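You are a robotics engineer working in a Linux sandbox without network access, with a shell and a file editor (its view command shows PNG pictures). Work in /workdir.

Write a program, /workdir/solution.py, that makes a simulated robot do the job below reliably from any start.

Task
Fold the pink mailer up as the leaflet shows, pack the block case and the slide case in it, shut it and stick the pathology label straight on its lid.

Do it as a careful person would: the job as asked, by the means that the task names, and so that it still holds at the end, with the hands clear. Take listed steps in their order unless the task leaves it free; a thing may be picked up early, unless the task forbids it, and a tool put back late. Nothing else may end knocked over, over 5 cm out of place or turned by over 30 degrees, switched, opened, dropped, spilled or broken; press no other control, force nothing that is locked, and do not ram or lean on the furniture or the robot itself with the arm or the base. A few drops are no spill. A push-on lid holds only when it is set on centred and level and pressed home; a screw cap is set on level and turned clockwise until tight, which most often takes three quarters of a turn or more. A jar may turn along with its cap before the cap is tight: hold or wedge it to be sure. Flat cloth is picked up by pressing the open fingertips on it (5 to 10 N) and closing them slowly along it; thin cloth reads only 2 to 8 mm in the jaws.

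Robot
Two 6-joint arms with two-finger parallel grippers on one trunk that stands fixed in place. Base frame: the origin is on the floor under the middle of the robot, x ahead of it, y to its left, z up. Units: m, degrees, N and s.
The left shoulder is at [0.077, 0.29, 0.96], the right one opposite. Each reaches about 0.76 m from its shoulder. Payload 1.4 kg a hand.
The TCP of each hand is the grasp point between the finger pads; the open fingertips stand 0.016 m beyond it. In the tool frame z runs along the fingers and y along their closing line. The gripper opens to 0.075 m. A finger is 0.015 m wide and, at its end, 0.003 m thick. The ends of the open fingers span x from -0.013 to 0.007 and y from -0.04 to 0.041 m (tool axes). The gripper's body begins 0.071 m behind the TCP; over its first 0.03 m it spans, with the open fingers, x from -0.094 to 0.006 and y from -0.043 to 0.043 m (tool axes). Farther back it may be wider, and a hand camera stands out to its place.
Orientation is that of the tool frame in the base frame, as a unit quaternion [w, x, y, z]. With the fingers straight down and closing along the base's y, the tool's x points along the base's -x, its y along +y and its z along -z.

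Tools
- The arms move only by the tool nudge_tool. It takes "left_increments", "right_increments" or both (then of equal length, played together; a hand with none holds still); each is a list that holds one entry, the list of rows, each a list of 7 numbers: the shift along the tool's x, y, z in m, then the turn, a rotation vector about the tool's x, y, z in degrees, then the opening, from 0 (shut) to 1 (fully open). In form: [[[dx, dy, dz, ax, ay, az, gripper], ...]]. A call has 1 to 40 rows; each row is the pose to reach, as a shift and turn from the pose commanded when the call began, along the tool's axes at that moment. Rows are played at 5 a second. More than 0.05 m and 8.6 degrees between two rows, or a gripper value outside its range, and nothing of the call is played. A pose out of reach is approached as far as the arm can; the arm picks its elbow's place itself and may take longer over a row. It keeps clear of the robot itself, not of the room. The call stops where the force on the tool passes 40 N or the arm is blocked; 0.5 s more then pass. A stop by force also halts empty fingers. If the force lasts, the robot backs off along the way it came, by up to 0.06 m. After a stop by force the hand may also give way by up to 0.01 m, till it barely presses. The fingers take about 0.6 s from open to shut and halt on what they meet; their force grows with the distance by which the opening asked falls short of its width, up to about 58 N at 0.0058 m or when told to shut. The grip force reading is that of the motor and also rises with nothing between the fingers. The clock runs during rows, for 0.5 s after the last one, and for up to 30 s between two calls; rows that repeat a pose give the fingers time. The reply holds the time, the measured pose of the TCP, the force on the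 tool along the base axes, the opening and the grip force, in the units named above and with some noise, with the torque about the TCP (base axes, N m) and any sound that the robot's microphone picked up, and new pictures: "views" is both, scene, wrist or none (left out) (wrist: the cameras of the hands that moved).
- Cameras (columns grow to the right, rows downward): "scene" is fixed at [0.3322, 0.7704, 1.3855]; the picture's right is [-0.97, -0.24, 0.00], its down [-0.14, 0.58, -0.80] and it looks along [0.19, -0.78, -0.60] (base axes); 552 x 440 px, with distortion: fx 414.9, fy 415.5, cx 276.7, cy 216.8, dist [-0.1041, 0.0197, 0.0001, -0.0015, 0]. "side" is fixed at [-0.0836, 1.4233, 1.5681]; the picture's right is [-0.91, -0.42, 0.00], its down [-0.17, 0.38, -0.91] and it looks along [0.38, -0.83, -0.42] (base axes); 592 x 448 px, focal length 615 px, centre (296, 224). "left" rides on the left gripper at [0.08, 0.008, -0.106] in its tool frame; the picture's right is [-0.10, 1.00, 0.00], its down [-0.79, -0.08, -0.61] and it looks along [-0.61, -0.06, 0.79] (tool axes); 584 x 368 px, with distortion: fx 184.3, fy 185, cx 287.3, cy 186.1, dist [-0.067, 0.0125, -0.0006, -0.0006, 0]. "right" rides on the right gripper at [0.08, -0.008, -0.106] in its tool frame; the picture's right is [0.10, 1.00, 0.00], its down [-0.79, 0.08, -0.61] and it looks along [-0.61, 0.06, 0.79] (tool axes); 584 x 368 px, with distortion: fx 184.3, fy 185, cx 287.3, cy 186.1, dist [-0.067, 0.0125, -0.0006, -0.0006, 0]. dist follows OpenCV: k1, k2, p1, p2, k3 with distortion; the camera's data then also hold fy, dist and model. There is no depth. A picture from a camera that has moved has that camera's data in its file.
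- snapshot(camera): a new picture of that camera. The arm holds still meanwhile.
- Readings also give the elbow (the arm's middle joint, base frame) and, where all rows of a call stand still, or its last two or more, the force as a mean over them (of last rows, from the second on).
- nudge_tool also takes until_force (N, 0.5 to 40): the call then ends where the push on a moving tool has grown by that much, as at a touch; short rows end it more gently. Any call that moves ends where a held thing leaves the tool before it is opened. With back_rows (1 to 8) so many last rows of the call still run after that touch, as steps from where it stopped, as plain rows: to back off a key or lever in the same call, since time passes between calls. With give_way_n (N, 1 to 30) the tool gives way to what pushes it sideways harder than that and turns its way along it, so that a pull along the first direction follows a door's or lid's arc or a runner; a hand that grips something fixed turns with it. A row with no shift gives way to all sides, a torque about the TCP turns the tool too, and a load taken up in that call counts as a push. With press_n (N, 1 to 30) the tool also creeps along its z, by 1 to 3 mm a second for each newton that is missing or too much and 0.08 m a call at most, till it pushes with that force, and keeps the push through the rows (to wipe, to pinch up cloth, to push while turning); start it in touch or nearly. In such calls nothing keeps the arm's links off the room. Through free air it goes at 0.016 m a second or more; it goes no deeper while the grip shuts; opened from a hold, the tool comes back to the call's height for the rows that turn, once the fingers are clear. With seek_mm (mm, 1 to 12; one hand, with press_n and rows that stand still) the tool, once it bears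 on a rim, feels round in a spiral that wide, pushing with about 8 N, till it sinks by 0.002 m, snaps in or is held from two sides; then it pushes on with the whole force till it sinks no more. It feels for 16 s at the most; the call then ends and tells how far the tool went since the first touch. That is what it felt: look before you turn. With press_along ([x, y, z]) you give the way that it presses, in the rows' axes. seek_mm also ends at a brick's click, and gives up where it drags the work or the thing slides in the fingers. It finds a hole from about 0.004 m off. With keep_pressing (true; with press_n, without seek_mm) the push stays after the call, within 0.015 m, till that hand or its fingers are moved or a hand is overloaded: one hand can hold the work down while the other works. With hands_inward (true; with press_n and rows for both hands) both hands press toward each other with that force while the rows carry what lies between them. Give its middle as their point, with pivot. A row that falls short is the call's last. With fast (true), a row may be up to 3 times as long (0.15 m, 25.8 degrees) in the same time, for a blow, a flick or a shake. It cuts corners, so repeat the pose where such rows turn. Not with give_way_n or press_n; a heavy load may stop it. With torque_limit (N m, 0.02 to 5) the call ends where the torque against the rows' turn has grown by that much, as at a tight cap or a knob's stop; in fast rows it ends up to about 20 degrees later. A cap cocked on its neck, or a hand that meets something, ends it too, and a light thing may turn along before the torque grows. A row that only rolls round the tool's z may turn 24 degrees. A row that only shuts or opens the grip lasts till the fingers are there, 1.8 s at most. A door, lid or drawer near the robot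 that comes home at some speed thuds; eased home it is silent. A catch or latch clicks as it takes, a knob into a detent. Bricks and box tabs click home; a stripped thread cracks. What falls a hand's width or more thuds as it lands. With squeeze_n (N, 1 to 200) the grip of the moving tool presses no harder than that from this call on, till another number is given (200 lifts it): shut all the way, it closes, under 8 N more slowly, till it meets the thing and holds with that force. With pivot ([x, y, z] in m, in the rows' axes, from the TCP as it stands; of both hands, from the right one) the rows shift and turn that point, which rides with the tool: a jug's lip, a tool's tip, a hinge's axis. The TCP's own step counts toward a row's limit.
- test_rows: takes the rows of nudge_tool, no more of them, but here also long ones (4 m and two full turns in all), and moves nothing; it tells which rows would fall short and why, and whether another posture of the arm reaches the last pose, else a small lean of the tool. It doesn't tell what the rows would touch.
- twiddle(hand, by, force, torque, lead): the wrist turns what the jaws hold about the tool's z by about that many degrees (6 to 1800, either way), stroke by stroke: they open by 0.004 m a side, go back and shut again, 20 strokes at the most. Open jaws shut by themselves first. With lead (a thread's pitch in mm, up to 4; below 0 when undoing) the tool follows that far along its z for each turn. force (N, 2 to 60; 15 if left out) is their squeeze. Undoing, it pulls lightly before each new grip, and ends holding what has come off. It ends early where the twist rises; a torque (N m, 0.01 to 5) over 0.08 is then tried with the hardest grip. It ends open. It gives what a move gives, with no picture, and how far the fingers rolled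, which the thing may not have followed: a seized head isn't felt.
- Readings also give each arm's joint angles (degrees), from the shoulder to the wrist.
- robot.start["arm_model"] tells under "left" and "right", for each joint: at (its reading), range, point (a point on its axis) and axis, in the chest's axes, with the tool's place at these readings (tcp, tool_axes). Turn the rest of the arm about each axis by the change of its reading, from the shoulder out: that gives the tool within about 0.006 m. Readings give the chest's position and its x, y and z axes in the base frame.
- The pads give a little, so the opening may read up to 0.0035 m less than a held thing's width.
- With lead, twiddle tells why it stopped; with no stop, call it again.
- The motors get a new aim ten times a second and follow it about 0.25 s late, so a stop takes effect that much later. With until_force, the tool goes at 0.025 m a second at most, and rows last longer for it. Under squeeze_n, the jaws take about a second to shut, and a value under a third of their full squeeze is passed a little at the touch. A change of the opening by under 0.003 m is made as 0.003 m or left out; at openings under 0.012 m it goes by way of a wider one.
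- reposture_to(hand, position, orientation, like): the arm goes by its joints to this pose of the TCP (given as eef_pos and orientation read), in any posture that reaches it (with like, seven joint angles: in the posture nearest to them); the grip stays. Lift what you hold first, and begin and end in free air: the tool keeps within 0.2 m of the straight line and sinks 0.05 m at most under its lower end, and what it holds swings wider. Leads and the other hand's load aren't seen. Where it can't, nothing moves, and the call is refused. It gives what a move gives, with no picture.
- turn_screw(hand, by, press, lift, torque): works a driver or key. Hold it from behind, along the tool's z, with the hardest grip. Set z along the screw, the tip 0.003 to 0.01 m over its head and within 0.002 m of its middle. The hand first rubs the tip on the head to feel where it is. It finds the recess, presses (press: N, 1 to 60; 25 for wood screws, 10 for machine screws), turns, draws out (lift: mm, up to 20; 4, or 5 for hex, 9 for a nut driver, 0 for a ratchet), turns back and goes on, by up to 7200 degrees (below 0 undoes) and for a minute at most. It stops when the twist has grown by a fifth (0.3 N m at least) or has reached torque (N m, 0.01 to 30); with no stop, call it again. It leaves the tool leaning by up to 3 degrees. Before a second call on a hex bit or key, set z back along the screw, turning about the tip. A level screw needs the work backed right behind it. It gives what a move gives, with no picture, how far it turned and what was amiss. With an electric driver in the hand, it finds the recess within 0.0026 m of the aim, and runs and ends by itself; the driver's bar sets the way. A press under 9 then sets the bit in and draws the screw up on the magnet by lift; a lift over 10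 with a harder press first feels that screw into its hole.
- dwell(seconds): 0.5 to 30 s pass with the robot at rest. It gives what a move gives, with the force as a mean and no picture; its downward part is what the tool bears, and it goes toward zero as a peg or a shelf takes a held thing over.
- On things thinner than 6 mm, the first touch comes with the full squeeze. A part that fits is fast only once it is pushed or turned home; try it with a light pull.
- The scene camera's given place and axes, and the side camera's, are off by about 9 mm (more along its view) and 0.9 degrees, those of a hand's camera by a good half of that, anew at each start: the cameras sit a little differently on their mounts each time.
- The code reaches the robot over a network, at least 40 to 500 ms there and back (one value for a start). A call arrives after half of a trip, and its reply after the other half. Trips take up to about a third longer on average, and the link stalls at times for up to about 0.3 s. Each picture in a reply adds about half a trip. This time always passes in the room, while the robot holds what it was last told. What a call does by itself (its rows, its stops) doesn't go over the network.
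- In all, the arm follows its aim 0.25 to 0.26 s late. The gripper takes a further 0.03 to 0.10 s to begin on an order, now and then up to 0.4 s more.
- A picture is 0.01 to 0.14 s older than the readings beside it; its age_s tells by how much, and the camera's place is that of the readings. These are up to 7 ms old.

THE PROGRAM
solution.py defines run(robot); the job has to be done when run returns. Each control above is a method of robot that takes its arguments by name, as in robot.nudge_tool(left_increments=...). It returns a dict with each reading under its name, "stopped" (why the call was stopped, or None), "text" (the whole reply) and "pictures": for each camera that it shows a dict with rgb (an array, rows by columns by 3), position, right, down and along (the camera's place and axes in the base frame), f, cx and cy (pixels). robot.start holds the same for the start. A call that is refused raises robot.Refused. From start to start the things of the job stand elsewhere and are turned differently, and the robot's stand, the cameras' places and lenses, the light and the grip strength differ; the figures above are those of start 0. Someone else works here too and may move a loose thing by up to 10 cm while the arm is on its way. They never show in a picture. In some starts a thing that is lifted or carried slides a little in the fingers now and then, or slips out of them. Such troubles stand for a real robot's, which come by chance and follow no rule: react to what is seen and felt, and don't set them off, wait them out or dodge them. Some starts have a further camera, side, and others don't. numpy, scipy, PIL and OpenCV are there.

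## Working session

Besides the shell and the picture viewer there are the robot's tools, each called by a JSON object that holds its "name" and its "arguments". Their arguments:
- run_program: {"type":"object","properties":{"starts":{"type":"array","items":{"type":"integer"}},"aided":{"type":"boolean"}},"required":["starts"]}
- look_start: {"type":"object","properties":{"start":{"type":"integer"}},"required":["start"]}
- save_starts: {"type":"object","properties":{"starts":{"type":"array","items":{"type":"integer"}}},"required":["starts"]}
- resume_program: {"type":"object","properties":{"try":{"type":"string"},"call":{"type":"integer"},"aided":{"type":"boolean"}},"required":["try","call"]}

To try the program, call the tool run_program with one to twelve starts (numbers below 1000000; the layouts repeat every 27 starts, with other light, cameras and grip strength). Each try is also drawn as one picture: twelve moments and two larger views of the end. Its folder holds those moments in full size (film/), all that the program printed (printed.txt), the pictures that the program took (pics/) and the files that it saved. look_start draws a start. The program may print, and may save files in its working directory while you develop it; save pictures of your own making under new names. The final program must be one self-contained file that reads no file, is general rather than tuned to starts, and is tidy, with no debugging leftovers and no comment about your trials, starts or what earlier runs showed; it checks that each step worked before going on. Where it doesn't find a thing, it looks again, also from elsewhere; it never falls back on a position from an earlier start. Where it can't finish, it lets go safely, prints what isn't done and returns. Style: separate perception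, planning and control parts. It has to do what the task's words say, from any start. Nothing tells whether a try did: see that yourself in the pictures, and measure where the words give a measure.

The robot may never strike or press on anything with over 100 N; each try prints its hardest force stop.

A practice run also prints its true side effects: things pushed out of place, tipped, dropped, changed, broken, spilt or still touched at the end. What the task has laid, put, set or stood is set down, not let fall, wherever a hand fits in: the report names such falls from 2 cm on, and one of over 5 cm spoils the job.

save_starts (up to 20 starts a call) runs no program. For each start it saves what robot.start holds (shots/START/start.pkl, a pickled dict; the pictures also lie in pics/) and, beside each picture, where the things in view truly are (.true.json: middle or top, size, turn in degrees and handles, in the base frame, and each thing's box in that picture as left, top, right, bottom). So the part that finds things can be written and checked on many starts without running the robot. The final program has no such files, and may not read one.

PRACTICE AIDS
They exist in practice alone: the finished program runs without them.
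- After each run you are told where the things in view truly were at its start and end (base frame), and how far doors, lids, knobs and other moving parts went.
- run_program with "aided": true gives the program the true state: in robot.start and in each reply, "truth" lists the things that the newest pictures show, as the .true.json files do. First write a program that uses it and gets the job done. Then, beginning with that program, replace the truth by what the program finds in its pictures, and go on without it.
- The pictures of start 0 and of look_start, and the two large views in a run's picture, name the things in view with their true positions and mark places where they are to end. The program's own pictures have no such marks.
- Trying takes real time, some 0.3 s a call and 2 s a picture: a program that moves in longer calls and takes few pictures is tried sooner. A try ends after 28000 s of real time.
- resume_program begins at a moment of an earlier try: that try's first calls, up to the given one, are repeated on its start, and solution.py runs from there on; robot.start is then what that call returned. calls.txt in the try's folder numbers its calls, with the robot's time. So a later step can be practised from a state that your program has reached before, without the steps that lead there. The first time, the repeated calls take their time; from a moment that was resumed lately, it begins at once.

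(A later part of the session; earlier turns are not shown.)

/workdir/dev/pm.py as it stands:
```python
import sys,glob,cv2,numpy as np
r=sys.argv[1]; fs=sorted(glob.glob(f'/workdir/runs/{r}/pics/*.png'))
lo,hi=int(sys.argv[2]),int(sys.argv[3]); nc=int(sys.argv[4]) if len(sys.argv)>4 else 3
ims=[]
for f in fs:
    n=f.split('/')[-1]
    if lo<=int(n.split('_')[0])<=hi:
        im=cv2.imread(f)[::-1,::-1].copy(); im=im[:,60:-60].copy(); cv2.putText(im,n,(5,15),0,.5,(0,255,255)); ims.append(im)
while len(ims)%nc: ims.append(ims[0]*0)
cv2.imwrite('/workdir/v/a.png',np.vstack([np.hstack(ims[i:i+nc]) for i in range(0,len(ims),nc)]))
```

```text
truly, at the start (base frame, m): pink mailer middle [0.415, -0.028, 0.741], turned 53.0 degrees; block case middle [0.54, -0.28, 0.758], turned -88.0 degrees; pink mailer inside top [0.412, -0.026, 0.743], turned 53.0 degrees; slide case middle [0.468, -0.281, 0.757], turned -88.0 degrees; pathology label middle [0.641, -0.277, 0.823], turned -88.0 degrees; pink mailer left inner wall middle [0.303, -0.174, 0.741], turned to -0.0 degrees (shut 90.0, open 0.0); pink mailer lid middle [0.284, 0.072, 0.741], turned to -0.0 degrees (shut 90.0, open 0.0); pink mailer left wall top middle [0.324, -0.147, 0.741], turned to -0.0 degrees (shut 90.0, open 0.0); pink mailer left lid wing middle [0.227, -0.004, 0.741], turned to 0.0 degrees (shut 90.0, open 0.0); pink mailer tuck flap middle [0.223, 0.119, 0.741], turned to -0.0 degrees (shut 90.0, open 0.0); pink mailer back wall middle [0.349, 0.022, 0.741], turned to -0.0 degrees (shut 90.0, open 0.0); pink mailer left outer wall middle [0.345, -0.12, 0.741], turned to -0.0 degrees (shut 90.0, open 0.0); pink mailer left back ear middle [0.288, -0.06, 0.741], turned to 0.0 degrees (shut 90.0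, open 0.0); pink mailer left front ear middle [0.417, -0.159, 0.741], turned to -0.0 degrees (shut 90.0, open 0.0); pink mailer right lid wing middle [0.342, 0.147, 0.741], turned to 0.0 degrees (shut 90.0, open 0.0); pink mailer right back ear middle [0.412, 0.103, 0.741], turned to 0.0 degrees (shut 90.0, open 0.0)
truly, at the end (base frame, m): pink mailer middle [0.442, 0.048, 0.741], turned -81.0 degrees; block case middle [0.453, 0.023, 0.753], turned -173.0 degrees; pink mailer inside top [0.446, 0.049, 0.743], turned -81.0 degrees; slide case middle [0.444, 0.076, 0.752], turned -170.0 degrees; pathology label middle [0.444, 0.026, 0.804], turned -82.0 degrees; pink mailer left wall top middle [0.43, 0.127, 0.805], turned to 80.5 degrees (shut 90.0, open 0.0); pink mailer left front ear middle [0.401, 0.123, 0.772], turned to 89.5 degrees (shut 90.0, open 0.0); pink mailer left outer wall middle [0.429, 0.131, 0.773], turned to 89.6 degrees (shut 90.0, open 0.0); pink mailer left inner wall middle [0.43, 0.124, 0.775], turned to 98.7 degrees (shut 90.0, open 0.0); pink mailer left lid wing middle [0.433, 0.115, 0.78], turned to 100.5 degrees (shut 90.0, open 0.0); pink mailer left back ear middle [0.458, 0.132, 0.771], turned to 89.5 degrees (shut 90.0, open 0.0); dispatch board middle [0.59, -0.278, 0.744], turned -88.0 degrees; pink mailer lid middle [0.442, 0.048, 0.802], turned to 91.5 degrees (shut 90.0, open 0.0); pink mailer front wall middle [0.39, 0.04, 0.773], turned to 89.2 degrees (shut 90.0, open 0.0); pink mailer tuck flap middle [0.393, 0.041, 0.772], turned to 88.1 degrees (shut 90.0, open 0.0); pink mailer right front ear middle [0.425, -0.035, 0.772], turned to 89.5 degrees (shut 90.0, open 0.0)
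truly, parts that move: pink mailer left inner wall turns from 90 (shut) to 0 (open) degrees: -0 at the start, -0 to 110.3 on the way, 98.7 at the end; pink mailer lid turns from 90 (shut) to 0 (open) degrees: -0 at the start, -10.2 to 91.5 on the way, 91.5 at the end; pink mailer left wall top turns from 90 (shut) to 0 (open) degrees: -0 at the start, -0 to 98.1 on the way, 80.5 at the end; pink mailer left lid wing turns from 90 (shut) to 0 (open) degrees: 0 at the start, 0 to 172 on the way, 100.5 at the end; pink mailer tuck flap turns from 90 (shut) to 0 (open) degrees: -0 at the start, -0 to 115.3 on the way, 88.1 at the end; pink mailer back wall turns from 90 (shut) to 0 (open) degrees: -0 at the start, -0 to 91.2 on the way, 91.2 at the end; pink mailer left outer wall turns from 90 (shut) to 0 (open) degrees: -0 at the start, -0 to 90.4 on the way, 89.6 at the end; pink mailer left back ear turns from 90 (shut) to 0 (open) degrees: 0 at the start, 0 to 170.2 on the way, 89.5 at the end

start 127: the program ran to its end; ended at 978 s after 436 calls; force stops 0; side effects: none; picture: runs/087_start127/film.png
truly, at the start (base frame, m): pink mailer middle [0.388, 0.221, 0.741], turned -87.0 degrees; block case middle [0.466, -0.186, 0.758], turned -86.0 degrees; pink mailer inside top [0.392, 0.221, 0.743], turned -87.0 degrees; slide case middle [0.394, -0.191, 0.757], turned -86.0 degrees; pathology label middle [0.566, -0.179, 0.823], turned -86.0 degrees; pink mailer right front ear middle [0.312, 0.114, 0.741], turned to -0.0 degrees (shut 90.0, open 0.0); pink mailer front wall middle [0.305, 0.217, 0.741], turned to 0.0 degrees (shut 90.0, open 0.0); pink mailer right outer wall middle [0.394, 0.106, 0.741], turned to -0.0 degrees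 (shut 90.0, open 0.0); pink mailer right wall top middle [0.396, 0.071, 0.741], turned to -0.0 degrees (shut 90.0, open 0.0); pink mailer right inner wall middle [0.397, 0.037, 0.741], turned to -0.0 degrees (shut 90.0, open 0.0); pink mailer right back ear middle [0.475, 0.122, 0.741], turned to 0.0 degrees (shut 90.0, open 0.0); pink mailer left front ear middle [0.301, 0.319, 0.741], turned to -0.0 degrees (shut 90.0, open 0.0); pink mailer back wall middle [0.471, 0.225, 0.741], turned to -0.0 degrees (shut 90.0, open 0.0); pink mailer left outer wall middle [0.382, 0.336, 0.741], turned to -0.0 degrees (shut 90.0, open 0.0); pink mailer left wall top middle [0.381, 0.37, 0.741], turned to -0.0 degrees (shut 90.0, open 0.0); pink mailer left back ear middle [0.464, 0.327, 0.741], turned to 0.0 degrees (shut 90.0, open 0.0)
truly, at the end (base frame, m): pink mailer middle [0.432, 0.013, 0.741], turned -93.0 degrees; block case middle [0.438, -0.018, 0.753], turned 180.0 degrees; pink mailer inside top [0.436, 0.013, 0.743], turned -93.0 degrees; slide case middle [0.438, 0.039, 0.752], turned 178.0 degrees; pathology label middle [0.431, -0.008, 0.804], turned -94.0 degrees; pink mailer left wall top middle [0.436, 0.093, 0.805], turned to 81.5 degrees (shut 90.0, open 0.0); pink mailer left front ear middle [0.407, 0.094, 0.772], turned to 89.5 degrees (shut 90.0, open 0.0); pink mailer left outer wall middle [0.436, 0.096, 0.773], turned to 89.6 degrees (shut 90.0, open 0.0); pink mailer left inner wall middle [0.436, 0.089, 0.775], turned to 97.7 degrees (shut 90.0, open 0.0); pink mailer left lid wing middle [0.437, 0.082, 0.779], turned to 97.5 degrees (shut 90.0, open 0.0); pink mailer left back ear middle [0.464, 0.091, 0.771], turned to 89.5 degrees (shut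 90.0, open 0.0); dispatch board middle [0.516, -0.182, 0.744], turned -86.0 degrees; pink mailer right wall top middle [0.428, -0.067, 0.805], turned to 81.0 degrees (shut 90.0, open 0.0); pink mailer right front ear middle [0.399, -0.066, 0.772], turned to 89.5 degrees (shut 90.0, open 0.0); pink mailer right outer wall middle [0.428, -0.07, 0.773], turned to 89.6 degrees (shut 90.0, open 0.0); pink mailer right inner wall middle [0.428, -0.063, 0.775], turned to 98.3 degrees (shut 90.0, open 0.0)
truly, parts that move: pink mailer right front ear turns from 90 (shut) to 0 (open) degrees: -0 at the start, -21.8 to 161 on the way, 89.5 at the end; pink mailer front wall turns from 90 (shut) to 0 (open) degrees: 0 at the start, 0 to 144.3 on the way, 89.2 at the end; pink mailer right outer wall turns from 90 (shut) to 0 (open) degrees: -0 at the start, -0 to 90.7 on the way, 89.6 at the end; pink mailer right wall top turns from 90 (shut) to 0 (open) degrees: -0 at the start, -0 to 97.4 on the way, 81 at the end; pink mailer right inner wall turns from 90 (shut) to 0 (open) degrees: -0 at the start, -0 to 100.9 on the way, 98.3 at the end; pink mailer right back ear turns from 90 (shut) to 0 (open) degrees: 0 at the start, 0 to 167.6 on the way, 89.5 at the end; pink mailer left front ear turns from 90 (shut) to 0 (open) degrees: -0 at the start, -24.5 to 159.1 on the way, 89.5 at the end; pink mailer back wall turns from 90 (shut) to 0 (open) degrees: -0 at the start, -0 to 91.2 on the way, 91.2 at the end

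start 129: the program ran to its end; ended at 1095 s after 453 calls; force stops 0; side effects: none; picture: runs/087_start129/film.png
truly, at the start (base frame, m): pink mailer middle [0.395, 0.099, 0.741], turned -76.0 degrees; block case middle [0.528, -0.238, 0.758], turned -86.0 degrees; pink mailer inside top [0.399, 0.1, 0.743], turned -76.0 degrees; slide case middle [0.456, -0.243, 0.757], turned -86.0 degrees; pathology label middle [0.628, -0.232, 0.823], turned -86.0 degrees; pink mailer front wall middle [0.315, 0.078, 0.741], turned to 0.0 degrees (shut 90.0, open 0.0); pink mailer left front ear middle [0.29, 0.178, 0.741], turned to -0.0 degrees (shut 90.0, open 0.0); pink mailer left outer wall middle [0.366, 0.21, 0.741], turned to -0.0 degrees (shut 90.0, open 0.0); pink mailer right front ear middle [0.341, -0.021, 0.741], turned to -0.0 degrees (shut 90.0, open 0.0); pink mailer left wall top middle [0.357, 0.244, 0.741], turned to -0.0 degrees (shut 90.0, open 0.0); pink mailer back wall middle [0.475, 0.119, 0.741], turned to -0.0 degrees (shut 90.0, open 0.0); pink mailer right outer wall middle [0.423, -0.013, 0.741], turned to -0.0 degrees (shut 90.0, open 0.0); pink mailer left inner wall middle [0.349, 0.277, 0.741], turned to -0.0 degrees (shut 90.0, open 0.0); pink mailer left back ear middle [0.448, 0.218, 0.741], turned to 0.0 degrees (shut 90.0, open 0.0); pink mailer right wall top middle [0.432, -0.047, 0.741], turned to -0.0 degrees (shut 90.0, open 0.0); pink mailer right back ear middle [0.499, 0.02, 0.741], turned to 0.0 degrees (shut 90.0, open 0.0)
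truly, at the end (base frame, m): pink mailer middle [0.424, 0.034, 0.741], turned -89.0 degrees; block case middle [0.432, 0.005, 0.753], turned -179.0 degrees; pink mailer inside top [0.428, 0.034, 0.743], turned -89.0 degrees; slide case middle [0.428, 0.06, 0.752], turned -178.0 degrees; pathology label middle [0.423, 0.01, 0.804], turned -91.0 degrees; pink mailer left wall top middle [0.423, 0.114, 0.805], turned to 81.6 degrees (shut 90.0, open 0.0); pink mailer left front ear middle [0.393, 0.114, 0.772], turned to 89.5 degrees (shut 90.0, open 0.0); pink mailer left outer wall middle [0.423, 0.117, 0.773], turned to 89.6 degrees (shut 90.0, open 0.0); pink mailer left inner wall middle [0.423, 0.11, 0.775], turned to 97.7 degrees (shut 90.0, open 0.0); pink mailer left lid wing middle [0.424, 0.102, 0.78], turned to 100.7 degrees (shut 90.0, open 0.0); pink mailer left back ear middle [0.451, 0.114, 0.771], turned to 89.5 degrees (shut 90.0, open 0.0); pink mailer right wall top middle [0.424, -0.046, 0.805], turned to 80.8 degrees (shut 90.0, open 0.0); dispatch board middle [0.577, -0.235, 0.744], turned -86.0 degrees; pink mailer right front ear middle [0.395, -0.047, 0.772], turned to 89.5 degrees (shut 90.0, open 0.0); pink mailer right outer wall middle [0.424, -0.05, 0.773], turned to 89.6 degrees (shut 90.0, open 0.0); pink mailer front wall middle [0.372, 0.033, 0.773], turned to 89.2 degrees (shut 90.0, open 0.0)
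truly, parts that move: pink mailer front wall turns from 90 (shut) to 0 (open) degrees: 0 at the start, 0 to 145.5 on the way, 89.2 at the end; pink mailer left front ear turns from 90 (shut) to 0 (open) degrees: -0 at the start, -26.1 to 157.7 on the way, 89.5 at the end; pink mailer left outer wall turns from 90 (shut) to 0 (open) degrees: -0 at the start, -0 to 90.4 on the way, 89.6 at the end; pink mailer right front ear turns from 90 (shut) to 0 (open) degrees: -0 at the start, -25.2 to 157.8 on the way, 89.5 at the end; pink mailer left wall top turns from 90 (shut) to 0 (open) degrees: -0 at the start, -0 to 98.2 on the way, 81.6 at the end; pink mailer back wall turns from 90 (shut) to 0 (open) degrees: -0 at the start, -0.3 to 91.2 on the way, 91.2 at the end; pink mailer right outer wall turns from 90 (shut) to 0 (open) degrees: -0 at the start, -0 to 90.5 on the way, 89.6 at the end; pink mailer left inner wall turns from 90 (shut) to 0 (open) degrees: -0 at the start, -0 to 99.8 on the way, 97.7 at the end

start 130: the program ran to its end; ended at 1184 s after 560 calls; force stops 0; side effects: post label is still touched; picture: runs/087_start130/film.png
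truly, at the start (base frame, m): pink mailer middle [0.371, 0.142, 0.741], turned -62.0 degrees; block case middle [0.481, -0.243, 0.758], turned -96.0 degrees; pink mailer inside top [0.374, 0.143, 0.743], turned -62.0 degrees; slide case middle [0.409, -0.235, 0.757], turned -96.0 degrees; pathology label middle [0.581, -0.254, 0.823], turned -96.0 degrees; pink mailer front wall middle [0.298, 0.103, 0.741], turned to 0.0 degrees (shut 90.0, open 0.0); pink mailer right front ear middle [0.346, 0.013, 0.741], turned to -0.0 degrees (shut 90.0, open 0.0); pink mailer left front ear middle [0.251, 0.194, 0.741], turned to -0.0 degrees (shut 90.0, open 0.0); pink mailer right outer wall middle [0.424, 0.04, 0.741], turned to -0.0 degrees (shut 90.0, open 0.0); pink mailer left outer wall middle [0.317, 0.243, 0.741], turned to -0.0 degrees (shut 90.0, open 0.0); pink mailer back wall middle [0.444, 0.18, 0.741], turned to -0.0 degrees (shut 90.0, open 0.0); pink mailer right wall top middle [0.441, 0.009, 0.741], turned to -0.0 degrees (shut 90.0, open 0.0); pink mailer left wall top middle [0.301, 0.274, 0.741], turned to -0.0 degrees (shut 90.0, open 0.0); pink mailer right back ear middle [0.491, 0.089, 0.741], turned to 0.0 degrees (shut 90.0, open 0.0); pink mailer right inner wall middle [0.456, -0.021, 0.741], turned to -0.0 degrees (shut 90.0, open 0.0); pink mailer left back ear middle [0.395, 0.27, 0.741], turned to 0.0 degrees (shut 90.0, open 0.0)
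truly, at the end (base frame, m): pink mailer middle [0.411, 0.031, 0.741], turned -88.0 degrees; block case middle [0.42, 0.001, 0.753], turned -176.0 degrees; pink mailer inside top [0.415, 0.031, 0.743], turned -88.0 degrees; slide case middle [0.417, 0.057, 0.752], turned -177.0 degrees; pathology label middle [0.299, -0.34, 0.88], turned 180.0 degrees; pink mailer left wall top middle [0.408, 0.111, 0.805], turned to 79.6 degrees (shut 90.0, open 0.0); pink mailer left front ear middle [0.379, 0.11, 0.772], turned to 89.5 degrees (shut 90.0, open 0.0); pink mailer left outer wall middle [0.408, 0.114, 0.773], turned to 89.6 degrees (shut 90.0, open 0.0); pink mailer left inner wall middle [0.408, 0.107, 0.775], turned to 99.7 degrees (shut 90.0, open 0.0); pink mailer left lid wing middle [0.41, 0.099, 0.78], turned to 100.1 degrees (shut 90.0, open 0.0); pink mailer left back ear middle [0.436, 0.112, 0.771], turned to 89.5 degrees (shut 90.0, open 0.0); dispatch board middle [0.531, -0.248, 0.744], turned -96.0 degrees; pink mailer right wall top middle [0.415, -0.049, 0.805], turned to 81.9 degrees (shut 90.0, open 0.0); pink mailer right front ear middle [0.385, -0.05, 0.772], turned to 89.5 degrees (shut 90.0, open 0.0); pink mailer right outer wall middle [0.415, -0.052, 0.773], turned to 89.6 degrees (shut 90.0, open 0.0); pink mailer lid middle [0.412, 0.031, 0.802], turned to 91.5 degrees (shut 90.0, open 0.0)
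truly, parts that move: pink mailer front wall turns from 90 (shut) to 0 (open) degrees: 0 at the start, 0 to 145.4 on the way, 89.2 at the end; pink mailer right front ear turns from 90 (shut) to 0 (open) degrees: -0 at the start, -24.9 to 157.9 on the way, 89.5 at the end; pink mailer left front ear turns from 90 (shut) to 0 (open) degrees: -0 at the start, -25.3 to 158.6 on the way, 89.5 at the end; pink mailer right outer wall turns from 90 (shut) to 0 (open) degrees: -0 at the start, -0.1 to 90.5 on the way, 89.6 at the end; pink mailer left outer wall turns from 90 (shut) to 0 (open) degrees: -0 at the start, -0.1 to 90.4 on the way, 89.6 at the end; pink mailer back wall turns from 90 (shut) to 0 (open) degrees: -0 at the start, -0 to 91.2 on the way, 91.1 at the end; pink mailer right wall top turns from 90 (shut) to 0 (open) degrees: -0 at the start, -0 to 98.6 on the way, 81.9 at the end; pink mailer left wall top turns from 90 (shut) to 0 (open) degrees: -0 at the start, -0 to 98.1 on the way, 79.6 at the end
Stopped: laying the label on the lid did not work. Not done: laying the label on the lid, pressing the label down.
```

```bash
cd /workdir
ls runs/087_start130/pics | grep png | sort -n | tail -62 | tr '\n' ' '; echo; ls runs/087_start117/pics | grep png | sort -n | tail -16 | tr '\n' ' '; awk '$2>440' runs/087_start117/calls.txt | tr '\n' ';' | sed 's/ s nudge_tool//g; s/s snapshot/S/g' | cut -c1-1500
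```

```text
462_right.png 468_right.png 471_left.png 472_right.png 476_left.png 478_left.png 480_left.png 482_left.png 484_left.png 486_left.png 491_left.png 492_right.png 495_left.png 496_right.png 501_left.png 503_left.png 506_left.png 508_left.png 510_left.png 512_left.png 517_left.png 518_right.png 521_left.png 522_right.png 525_left.png 527_left.png 529_left.png 531_left.png 533_left.png 536_left.png 541_left.png 542_right.png 545_left.png 546_right.png 549_left.png 551_left.png 553_left.png 555_left.png 557_left.png 559_left.png 565_left.png 566_right.png 569_left.png 570_right.png 573_left.png 575_left.png 577_left.png 579_left.png 581_left.png 583_left.png 588_left.png 589_right.png 592_left.png 593_right.png 597_left.png 599_left.png 601_left.png 603_left.png 605_left.png 607_left.png 612_left.png 613_right.png 
202_left.png 215_left.png 218_left.png 226_right.png 229_left.png 230_right.png 242_right.png 254_right.png 265_right.png 277_right.png 289_right.png 301_right.png 312_right.png 324_right.png 335_right.png 347_right.png 209 441.3;210 442.3;211 443.3;212 444.5;213 445.7;214 447.9;215 449.5;216 449.6 S;217 452.5;218 455.5;219 457.6;220 459.4;221 460.4;222 461.4;223 462.6;224 463.8;225 466.0;226 467.4;227 467.5 S;228 471.0;229 474.1;230 476.1;231 478.1;232 479.2;233 480.2;234 481.4;235 482.6;236 484.8;237 486.3;238 486.4 S;239 489.2;240 492.2;241 494.2;242 496.1;243 497.1;244 498.1;245 499.3;246 500.7;247 502.9;248 504.3;249 504.4 S;250 507.9;251 511.0;252 513.0;253 514.8;254 515.8;255 516.8;256 518.0;257 519.2;258 521.5;259 522.9;260 523.0 S;261 525.8;262 528.9;263 530.9;264 532.7;265 533.7;266 534.7;267 535.9;268 537.1;269 539.3;270 540.8;271 540.9 S;272 544.4;273 547.4;274 549.4;275 551.2;276 552.2;277 553.2;278 554.4;279 555.6;280 557.8;281 559.3;282 559.4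 S;283 562.2;284 565.2;285 567.3;286 569.1;287 570.1;288 571.1;289 572.4;290 573.6;291 575.8;292 577.3;293 577.4 S;294 580.8;295 583.9;296 585.9;297 587.9;298 588.9;299 590.0;300 591.2;301 592.4;302 594.6;303 596.0;304 596.1 S;305 599.4;306 601.9;307 605.2;308 606.2;
```

```bash
cd /workdir; python3 dev/pm.py 087_start130 462 484 3; cp v/a.png v/b.png; python3 dev/pm.py 087_start117 230 289 3
```

```text
(no output)
```

View /workdir/v/b.png

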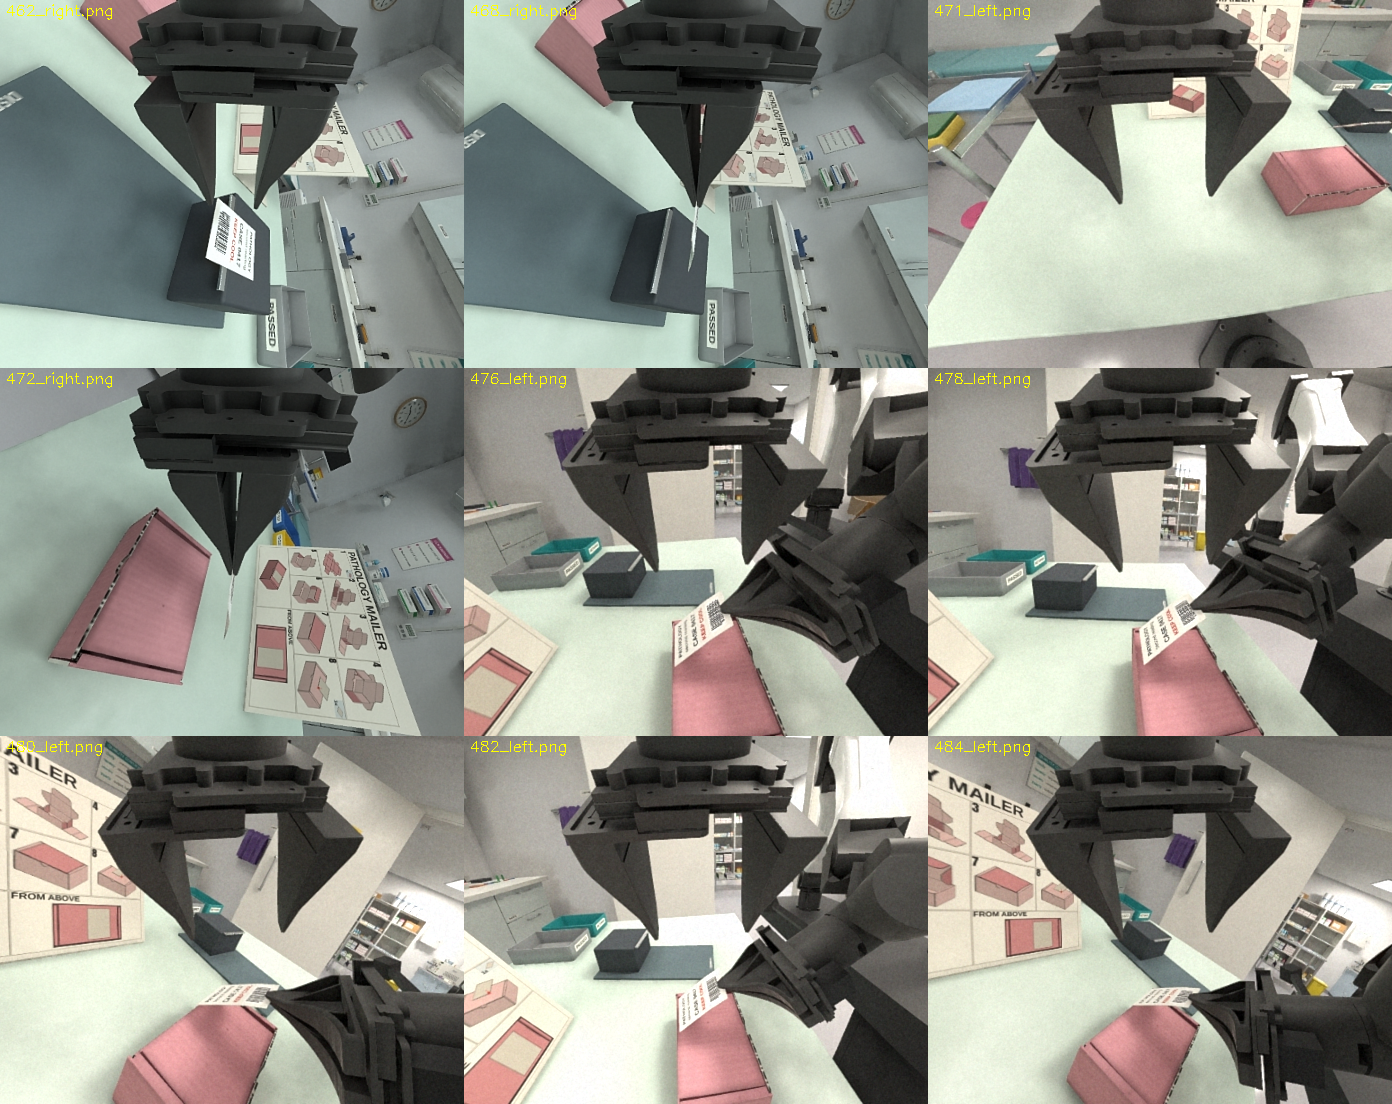

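View /workdir/v/a.png

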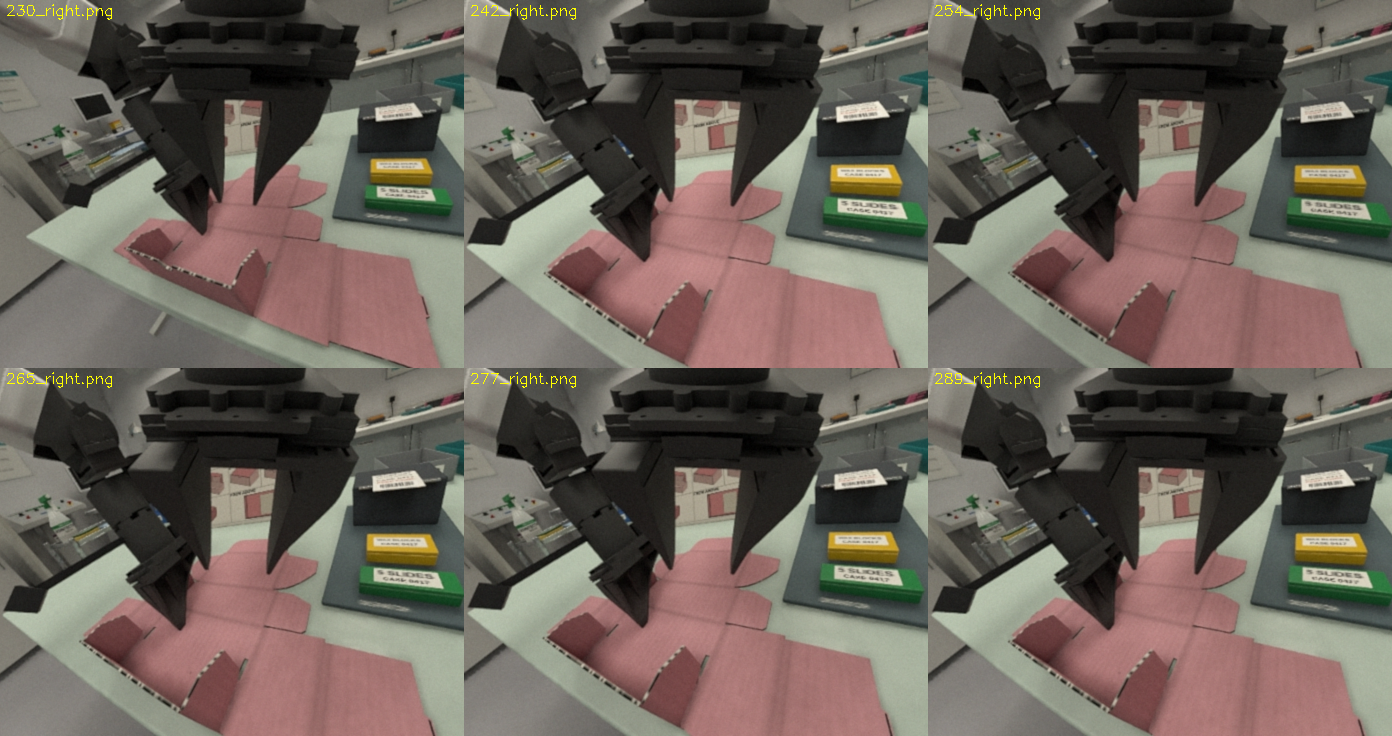

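```bash
cd /workdir; sed -n '1,62p' src/d_see.py | grep -v '^$'; sed -n '/^class Picture/,/^def /p' src/d_see.py | head -120; cat runs/087_start130/pics/476_left.json | tr -d ' \n' | cut -c1-500
```

```text
# ----------------------------------------------------------------------------------------------
# Perception
# ----------------------------------------------------------------------------------------------
CANVAS = np.array([640, 400])
CONTRAST = np.array([[1 / 3, 1.5, 0], [1 / 3, -1.5, -1], [1 / 3, 0, 1]], np.float32)
TABLE_COLOUR = np.array([172, 186, 176])
OFFSET_SPREAD = np.array([0.6, 0.6, 0.8, 2.5, 2.5, 2.5])
MOUNT_SPREAD = np.array([4, 4, 4, 0.35, 0.35, 0.35])
JOINT_SLACK = np.array([0.08, 0.1, 0.1, 0.15, 0.15, 0.15])
CLEARLY = 0.45
CELL = 2.0
GRID = np.dstack(np.meshgrid(np.arange(150, 880, CELL), np.arange(-520, 660, CELL), indexing='ij'))
# A flat piece of a thing: its pose, its shape and which of its edge points can be told in a picture.
Face = namedtuple('Face', 'frame sheet shown')
# Points of a thing's edges (by face, and in that face's frame) and where a picture shows them.
Edges = namedtuple('Edges', 'faces points pixels normals weights')
def ramp(values, low, high):
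    return np.clip((values - low) / (high - low), 0, 1)
def tints(rgb):
    """Brightness, and how much redder and bluer than green."""
    red, green, blue = np.moveaxis(rgb, -1, 0)
    return rgb.mean(-1), (red - green) / (red + green + 10), (blue - green) / (blue + green + 10)
def pink(rgb):
    _, red, blue = tints(rgb)
    return ramp(red, 0.05, 0.1) * ramp(blue, -0.2, -0.1)
def yellow(rgb):
    _, red, blue = tints(rgb)
    return ramp(red, -0.04, 0.02) * ramp(blue, -0.15, -0.35)
def green(rgb):
    _, red, blue = tints(rgb)
    return ramp(np.maximum(red, blue), -0.05, -0.085)
def white(rgb, bluish=True):
    brightness, red, blue = tints(rgb)
    unlike_table = ramp(red + bluish * np.maximum(blue + 0.02, 0), -0.025, -0.01)
    return ramp(brightness, 90, 130) * ramp(red, 0.1, 0.06) * unlike_table * ramp(blue, -0.2, -0.1)
def table_top(rgb):
    brightness, red, blue = tints(rgb)
    return (brightness > 80) & (-0.08 < red) & (red + blue < -0.032) & (-0.08 < blue) & (blue < 0) & (red < -0.012)
COLOURS = {'block case': yellow, 'slide case': green, 'label': white}
class Sheet:
    """A polygon with points along its edges and all over it."""
class Picture:
    """A picture without distortion or colour cast, and the arm's posture in which it was taken."""

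    def __init__(self, camera, data, arms):
        arm = camera.arm
        self.camera, self.hand = camera, arm.hand
        self.joints = solve(arm.hand, camera_pose(data) @ inverse(camera.given))
        self.jitter = np.zeros(6)
        self.rgb = camera.balanced(cv2.GaussianBlur(camera.straighten(data['rgb']), (0, 0), 0.6), self.eye())
        self.soft = cv2.GaussianBlur(self.rgb, (0, 0), 1.2)
        points = np.vstack([apply(each.tool, hand_cloud(each.width)) for each in arms.values()])
        depths = (points - self.eye()[:3, 3]) @ self.eye()[:3, 2]
        hands = np.zeros(CANVAS[::-1], np.uint8)
        for pixel, depth in zip(camera.project(self.eye(), points).astype(int), depths):
            if depth > 30:
                cv2.circle(hands, tuple(map(int, pixel)), int(camera.focal * (8 if camera.error.any() else 16) / depth), 1, -1)
        brightness, red, blue = tints(self.soft)
        hands &= (brightness < 110) & (abs(red) < 0.085) & (abs(blue) < 0.06)
        hands = cv2.morphologyEx(hands, cv2.MORPH_OPEN, np.ones((3, 3)))
        self.blocked = cv2.dilate(hands | camera.outside, np.ones((7, 7)), borderValue=1).astype(np.float32)

    def eye(self, jitter=None, offsets=None, error=None):
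        """The camera's true pose, as far as it is known."""
        camera = self.camera
        joints = self.joints + (self.jitter if jitter is None else jitter)
        joints = joints + (camera.arm.offsets if offsets is None else offsets)
        return forward(self.hand, joints) @ camera.given @ from_twist(camera.error if error is None else error)

    def sample(self, image, pixels, border=0):
        flat = np.reshape(pixels, (len(pixels), -1, 2)).astype(np.float32)
        values = cv2.remap(image, flat, None, cv2.INTER_LINEAR, borderValue=border)
        return values.reshape(*pixels.shape[:-1], *image.shape[2:])

    def plan_view(self, colour, z):
        """Which cells of the grid have a colour, if all that is seen lay at one height."""
        pixels = self.camera.project(self.eye(), np.dstack([GRID, np.full(GRID.shape[:2], z)]))
        return np.uint8(self.sample(np.float32(colour(self.soft) * (1 - self.blocked)), pixels) > 0.5)

    def expected_edges(self, faces):
        """The edge points of a thing that nothing hides, and which of them lie on its outline."""
        eye, parts = self.eye(), []
        for index, (frame, sheet, shown) in enumerate(faces):
            local = apply(inverse(frame), eye[:3, 3])
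            points = np.c_[sheet.points, np.full(len(shown), sheet.thickness * (local[2] > 0))]
            facing = ramp(abs(unit(local - points)[:, 2]), 0.08, 0.25)
            outward = np.c_[sheet.normals, np.zeros(len(shown))] @ frame[:3, :3].T
            parts.append((np.full(len(shown), index), points, apply(frame, points), outward,
                          np.cross(frame[:3, 2], outward), shown * facing))
        indices, points, places, outward, along, weights = map(np.concatenate, zip(*parts))
        pixels = self.camera.project(eye, places)
        along = self.camera.project(eye, places + along) - pixels
        normals = unit(along[:, ::-1] * (1, -1))
        normals *= np.sign(((self.camera.project(eye, places + outward) - pixels) * normals).sum(1))[:, None]
        weights = weights * np.minimum(np.linalg.norm(along, axis=1), 1)
        rays = places - outward - eye[:3, 3]
        seen = (weights > 0) & (self.sample(self.blocked, pixels, 1) < 0.5)
        seen[seen] = (1 - first_hits(faces, eye[:3, 3], rays[seen])) * np.linalg.norm(rays[seen], axis=1) < 2.5
        outermost = np.isinf(self.depths(faces, (pixels + 5 * normals)[seen]))
        return Edges(indices[seen], points[seen], pixels[seen], normals[seen], weights[seen]), outermost

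    def depths(self, faces, pixels):
        """How far ahead of the camera a thing is at some pixels."""
        eye = self.eye()
        rays = np.c_[(pixels - CANVAS / 2) / self.camera.focal, np.ones(len(pixels))]
        return first_hits(faces, eye[:3, 3], rays @ eye[:3, :3].T)

    def find_edges(self, faces, colour, radius):
        """Move each expected edge point to the best step nearby that has the thing's colour on its inner side.

        Returns the edges and how well each is borne out."""
        edges, outermost = self.expected_edges(faces)
        if not len(edges.faces):
            return edges, edges.weights
        offsets = np.arange(-radius - 2.5, radius + 2.6, 0.5)
        lines = edges.pixels[:, None] + offsets[:, None] * edges.normals[:, None]
        along = edges.normals[:, None, ::-1] * (1.5, -1.5)
        profiles = sum(self.sample(self.rgb, lines + side * along) for side in (-1, 0, 1)) / 3
        steps = np.linalg.norm((profiles[:, 6:-2] - profiles[:, 2:-6]) @ CONTRAST, axis=2)
        before, step, after = steps[:, :-2], steps[:, 1:-1], steps[:, 2:]
        coloured, offsets = colour(profiles), offsets[5:-5]
        support = (ramp(step / (profiles[:, 1:-9].mean(2) + 20), 0.025, 0.12) * (step >= before) * (step > after)
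                   * coloured[:, 1:-9] * (1 - 0.9 * outermost[:, None] * coloured[:, 10:])
                   * (1 - self.sample(self.blocked, lines, 1)[:, 5:-5]))
        merit = support * np.exp(-0.7 * (offsets / radius) ** 2) * step ** 0.15
        best = np.arange(len(merit)), merit.argmax(1)
        shift = offsets[best[1]] + np.clip(((after - before) / (8 * step - 4 * (before + after) + 1e-6))[best], -0.3, 0.3)
        return edges._replace(pixels=edges.pixels + shift[:, None] * edges.normals), support[best]

    def misses(self, edges, faces, eye):
        """By how many pixels a thing's edges miss those found."""
        frames = np.array([face.frame for face in faces])[edges.faces]
        places = np.einsum('nij,nj->ni', frames[:, :3, :3], edges.points) + frames[:, :3, 3]
        return ((self.camera.project(eye, places) - edges.pixels) * edges.normals).sum(1)

    def agreement(self, faces, colour):
        """A score of how well a thing's edges and outline fit the picture."""
        edges, support = self.find_edges(faces, colour, 1.5)
        pixels = 5 * np.argwhere(self.blocked[::5, ::5] < 0.5)[:, ::-1]
        columns, rows = pixels[np.isfinite(self.depths(faces, pixels))].T
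        return edges.weights @ (support - 0.45) + 0.5 * (colour(self.soft[rows, columns]) - 0.5).sum()


def descend(misses, weights, values, spread, scale, steps=2):
{"position":[0.4344,0.175,1.0314],"right":[0.9944,-0.1002,0.0349],"down":[-0.0756,-0.4387,0.8954],"along":[-0.0745,-0.893,-0.4437],"f":184.3,"cx":287.3,"cy":186.1,"fy":185.0,"dist":[-0.067,0.0125,-0.0006,-0.0006,0],"model":"radial","age_s":0.129}
```

```bash
cd /workdir; sed -n '/^def fit_thing/,/^def lies_in/p' src/d_see.py; sed -n '/^class Eyes/,/def note_touch/p' src/d_see.py; sed -n '/^class Camera/,/^class /p' src/d_see.py | head -30; grep -n "^def \|^class " src/d_see.py | cut -c1-90
```

```text
def fit_thing(pictures, name, place, tilt=0.1):
    """A case's or the label's pose near a rough one, and how well the pictures bear it out."""
    def changed(values):
        return moved(place, values) @ from_twist(np.r_[0, 0, 0, values[4:], 0])

    def colour(rgb):
        return np.maximum(COLOURS[name](rgb), white(rgb))

    result = fit(pictures, lambda values: thing_faces(name, changed(values)), (12, 12, 3, 8, tilt, tilt), colour, (9, 7, 5, 3, 2, 2))
    for picture in pictures:
        picture.jitter = np.zeros(6)
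    return Sighting(changed(result.values), result.support)


def patches(mask):
    """The outlines of a plan view's parts: of the broad ones, of those with wide gaps, and of thin frames."""
    for closed, opened in ((5, 9), (33, 9), (9, 3)):
        solid = cv2.morphologyEx(mask, cv2.MORPH_CLOSE, np.ones((closed, closed)))
        solid = cv2.morphologyEx(solid, cv2.MORPH_OPEN, cv2.getStructuringElement(cv2.MORPH_ELLIPSE, (opened, opened)))
        for contour in cv2.findContours(solid, cv2.RETR_EXTERNAL, cv2.CHAIN_APPROX_SIMPLE)[0]:
            yield GRID[0, 0] + CELL * contour[:, 0, ::-1]


def enclosure(outline, z):
    """The pose, length and width of the tightest rectangle round an outline."""
    def turned(yaw):
        return outline @ turn(Z, yaw)[:2, :2]

    yaw = min(range(-90, 90), key=lambda yaw: np.ptp(turned(yaw), axis=0) @ (1, 1.02))
    middle = turn(Z, yaw)[:2, :2] @ (turned(yaw).min(0) + turned(yaw).max(0)) / 2
    return flat_pose(*middle, yaw, z), np.ptp(turned(yaw), axis=0)


def find_thing(pictures, name, z):
    """A case's or the label's pose, wherever it lies at about some height, or None.

    A case that does not lie flat may lie on its side or aslant."""
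    length, width, height = SIZES[name]
    flat, tipped = (np.eye(4), width, height), (pose(turn(X, 90), (0, height / 2, width / 2)), height, width)
    own = COLOURS[name]
    others = [(own, tipped, 0.1), (own, flat, 6)] if name in CASES else [(partial(white, bluish=False), flat, 0.1)]
    for colour, (rest, broad, tall), tilt in [(own, flat, 0.1), *others]:
        guesses = []
        for picture in pictures:
            for outline in patches(picture.plan_view(colour, z + tall / 2)):
                place, extent = enclosure(outline, z)
                guesses += [(abs(extent[::order] - (length, broad)).sum(), picture,
                             flat_pose(*place[:2, 3], wrap(yaw_of(place) + spin + 90, 180) - 90, z) @ rest)
                            for order, spin in ((1, 0), (-1, 90))]
        guesses = sorted((guess for guess in guesses if guess[0] < 24 + 1.5 * tall), key=lambda guess: guess[0])
        best = max((fit_thing([picture], name, place, tilt) for _, picture, place in guesses[:10]),
                   key=lambda sighting: sighting.support, default=Sighting(None, 0))
        if best.support > CLEARLY:
            return best.place
    return None


def lies_in(picture, name, mailer):
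class Eyes(dict):
    """Both cameras, and what is learnt about the arms from their pictures."""

    def __init__(self, arms):
        super().__init__({hand: Camera(arms[hand], arms.robot.start) for hand in HANDS})
        self.arms = arms
        self.series, self.touches = [], []

    def take(self, *hands):
        """Pictures from some hands, or else from those that bear no load and so stand where they read."""
        hands = hands or [hand for hand in HANDS if not self.arms[hand].force.any()]
        return [Picture(self[hand], self.arms.snapshot(hand), self.arms) for hand in hands]

    def note_touch(self, hand):
class Camera:
    """A hand's camera: its lens, its colour cast and its place on the hand."""

    def __init__(self, arm, reply):
        data = reply['pictures'][arm.hand]
        self.arm, self.focal = arm, data['f']
        self.given = inverse(read_tool(reply, arm.hand)) @ camera_pose(data)
        self.error = np.zeros(6)
        lens = np.array([[data['f'], 0, data['cx'] - 0.5], [0, data.get('fy', data['f']), data['cy'] - 0.5], [0, 0, 1]])
        plain = np.array([[self.focal, 0, CANVAS[0] / 2], [0, self.focal, CANVAS[1] / 2], [0, 0, 1]])
        self.maps = cv2.initUndistortRectifyMap(lens, np.array(data.get('dist', np.zeros(5)), float), None, plain,
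                                                tuple(map(int, CANVAS)), cv2.CV_32FC1)
        self.outside = self.straighten(np.ones(data['rgb'].shape[:2])) < 0.99
        self.gains = None

    def balanced(self, rgb, eye):
        """A picture freed of the cast that the table shows in the camera's first picture."""
        if self.gains is None:
            pixels = self.project(eye, np.array(list(product(range(300, 700, 8), range(-350, 400, 8), [TABLE]))))
            colours = rgb[tuple(pixels[((pixels >= 0) & (pixels < CANVAS)).all(1)].astype(int).T[::-1])]
            colours = colours[colours.mean(1) > 0.75 * np.percentile(colours.mean(1), 90)]
            red = tints(colours)[1]
            self.gains = np.float32(TABLE_COLOUR / np.median(colours[red < np.percentile(red, 10) + 0.05], 0))
        return rgb * self.gains

    def straighten(self, image):
        return cv2.remap(np.asarray(image, np.float32), *self.maps, cv2.INTER_LINEAR)

    def project(self, eye, points):
        """Pixels of points, for a pose of the camera. Points behind it land far outside the picture."""
21:def ramp(values, low, high):
25:def tints(rgb):
31:def pink(rgb):
36:def yellow(rgb):
41:def green(rgb):
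46:def white(rgb, bluish=True):
52:def table_top(rgb):
60:class Sheet:
84:def rectangle(length, width):
94:def mailer_faces(mailer, skip=()):
105:def block_faces(length, width, height):
118:def thing_faces(name, place):
122:def first_hits(faces, eye, rays):
133:def camera_pose(data):
138:class Camera:
172:class Picture:
274:def descend(misses, weights, values, spread, scale, steps=2):
292:def fit(pictures, make, spread, colour, radii, slack=0.0):
315:def moved(place, values):
320:def find_mailer(pictures, mailer, reach, swing):
339:def fit_mailer(pictures, mailer, spreads, radii, skip=(), slack=0.0):
350:def track_mailer(pictures, mailer, unsure):
378:def fit_thing(pictures, name, place, tilt=0.1):
392:def patches(mask):
401:def enclosure(outline, z):
411:def find_thing(pictures, name, z):
435:def lies_in(picture, name, mailer):
443:class Table:
471:class Eyes(dict):
```

{"name": "save_starts", "arguments": {"starts": [130]}}

```text
shots/130: start.pkl, pics/000_scene.true.json, pics/000_right.true.json, pics/000_left.true.json, pics/000_side.true.json
```

```bash
cd /workdir; ls runs/087_start130/pics | grep png | sort -n | head -34 | tr '\n' ' '; sed -n '292,313p' src/d_see.py
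```

```text
000_left.png 000_right.png 000_scene.png 000_side.png 007_right.png 010_right.png 013_right.png 017_left.png 019_left.png 022_left.png 027_left.png 028_right.png 034_left.png 035_right.png 038_left.png 039_right.png 044_left.png 045_right.png 048_right.png 050_right.png 053_right.png 056_right.png 058_right.png 062_left.png 065_left.png 067_left.png 070_left.png 072_left.png 077_right.png 078_left.png 091_left.png 104_left.png 114_left.png 121_left.png def fit(pictures, make, spread, colour, radii, slack=0.0):
    """Fit a thing's edges to pictures. make gives its faces for some values near zero."""
    count = len(spread)
    spread = np.r_[spread, np.tile(JOINT_SLACK + slack, len(pictures))]
    values = np.r_[np.zeros(count), np.ravel([picture.jitter for picture in pictures])]

    def misses(values):
        faces, jitters = make(values[:count]), values[count:].reshape(-1, 6)
        return np.concatenate([picture.misses(each, faces, picture.eye(jitter))
                               for picture, each, jitter in zip(pictures, edges, jitters)])

    for radius in radii:
        faces = make(values[:count])
        edges, supports = zip(*(picture.find_edges(faces, colour, radius) for picture in pictures))
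        expected = sum(each.weights.sum() for each in edges)
        edges = [each._replace(weights=each.weights * support) for each, support in zip(edges, supports)]
        weights = np.concatenate([each.weights for each in edges])
        values = descend(misses, weights, values, spread, 0.3 + radius / 5, 1)
        for picture, jitter in zip(pictures, values[count:].reshape(-1, 6)):
            picture.jitter = jitter
    return Fit(values[:count], weights @ (abs(misses(values)) < 1.2) / (expected + 10), edges)
```

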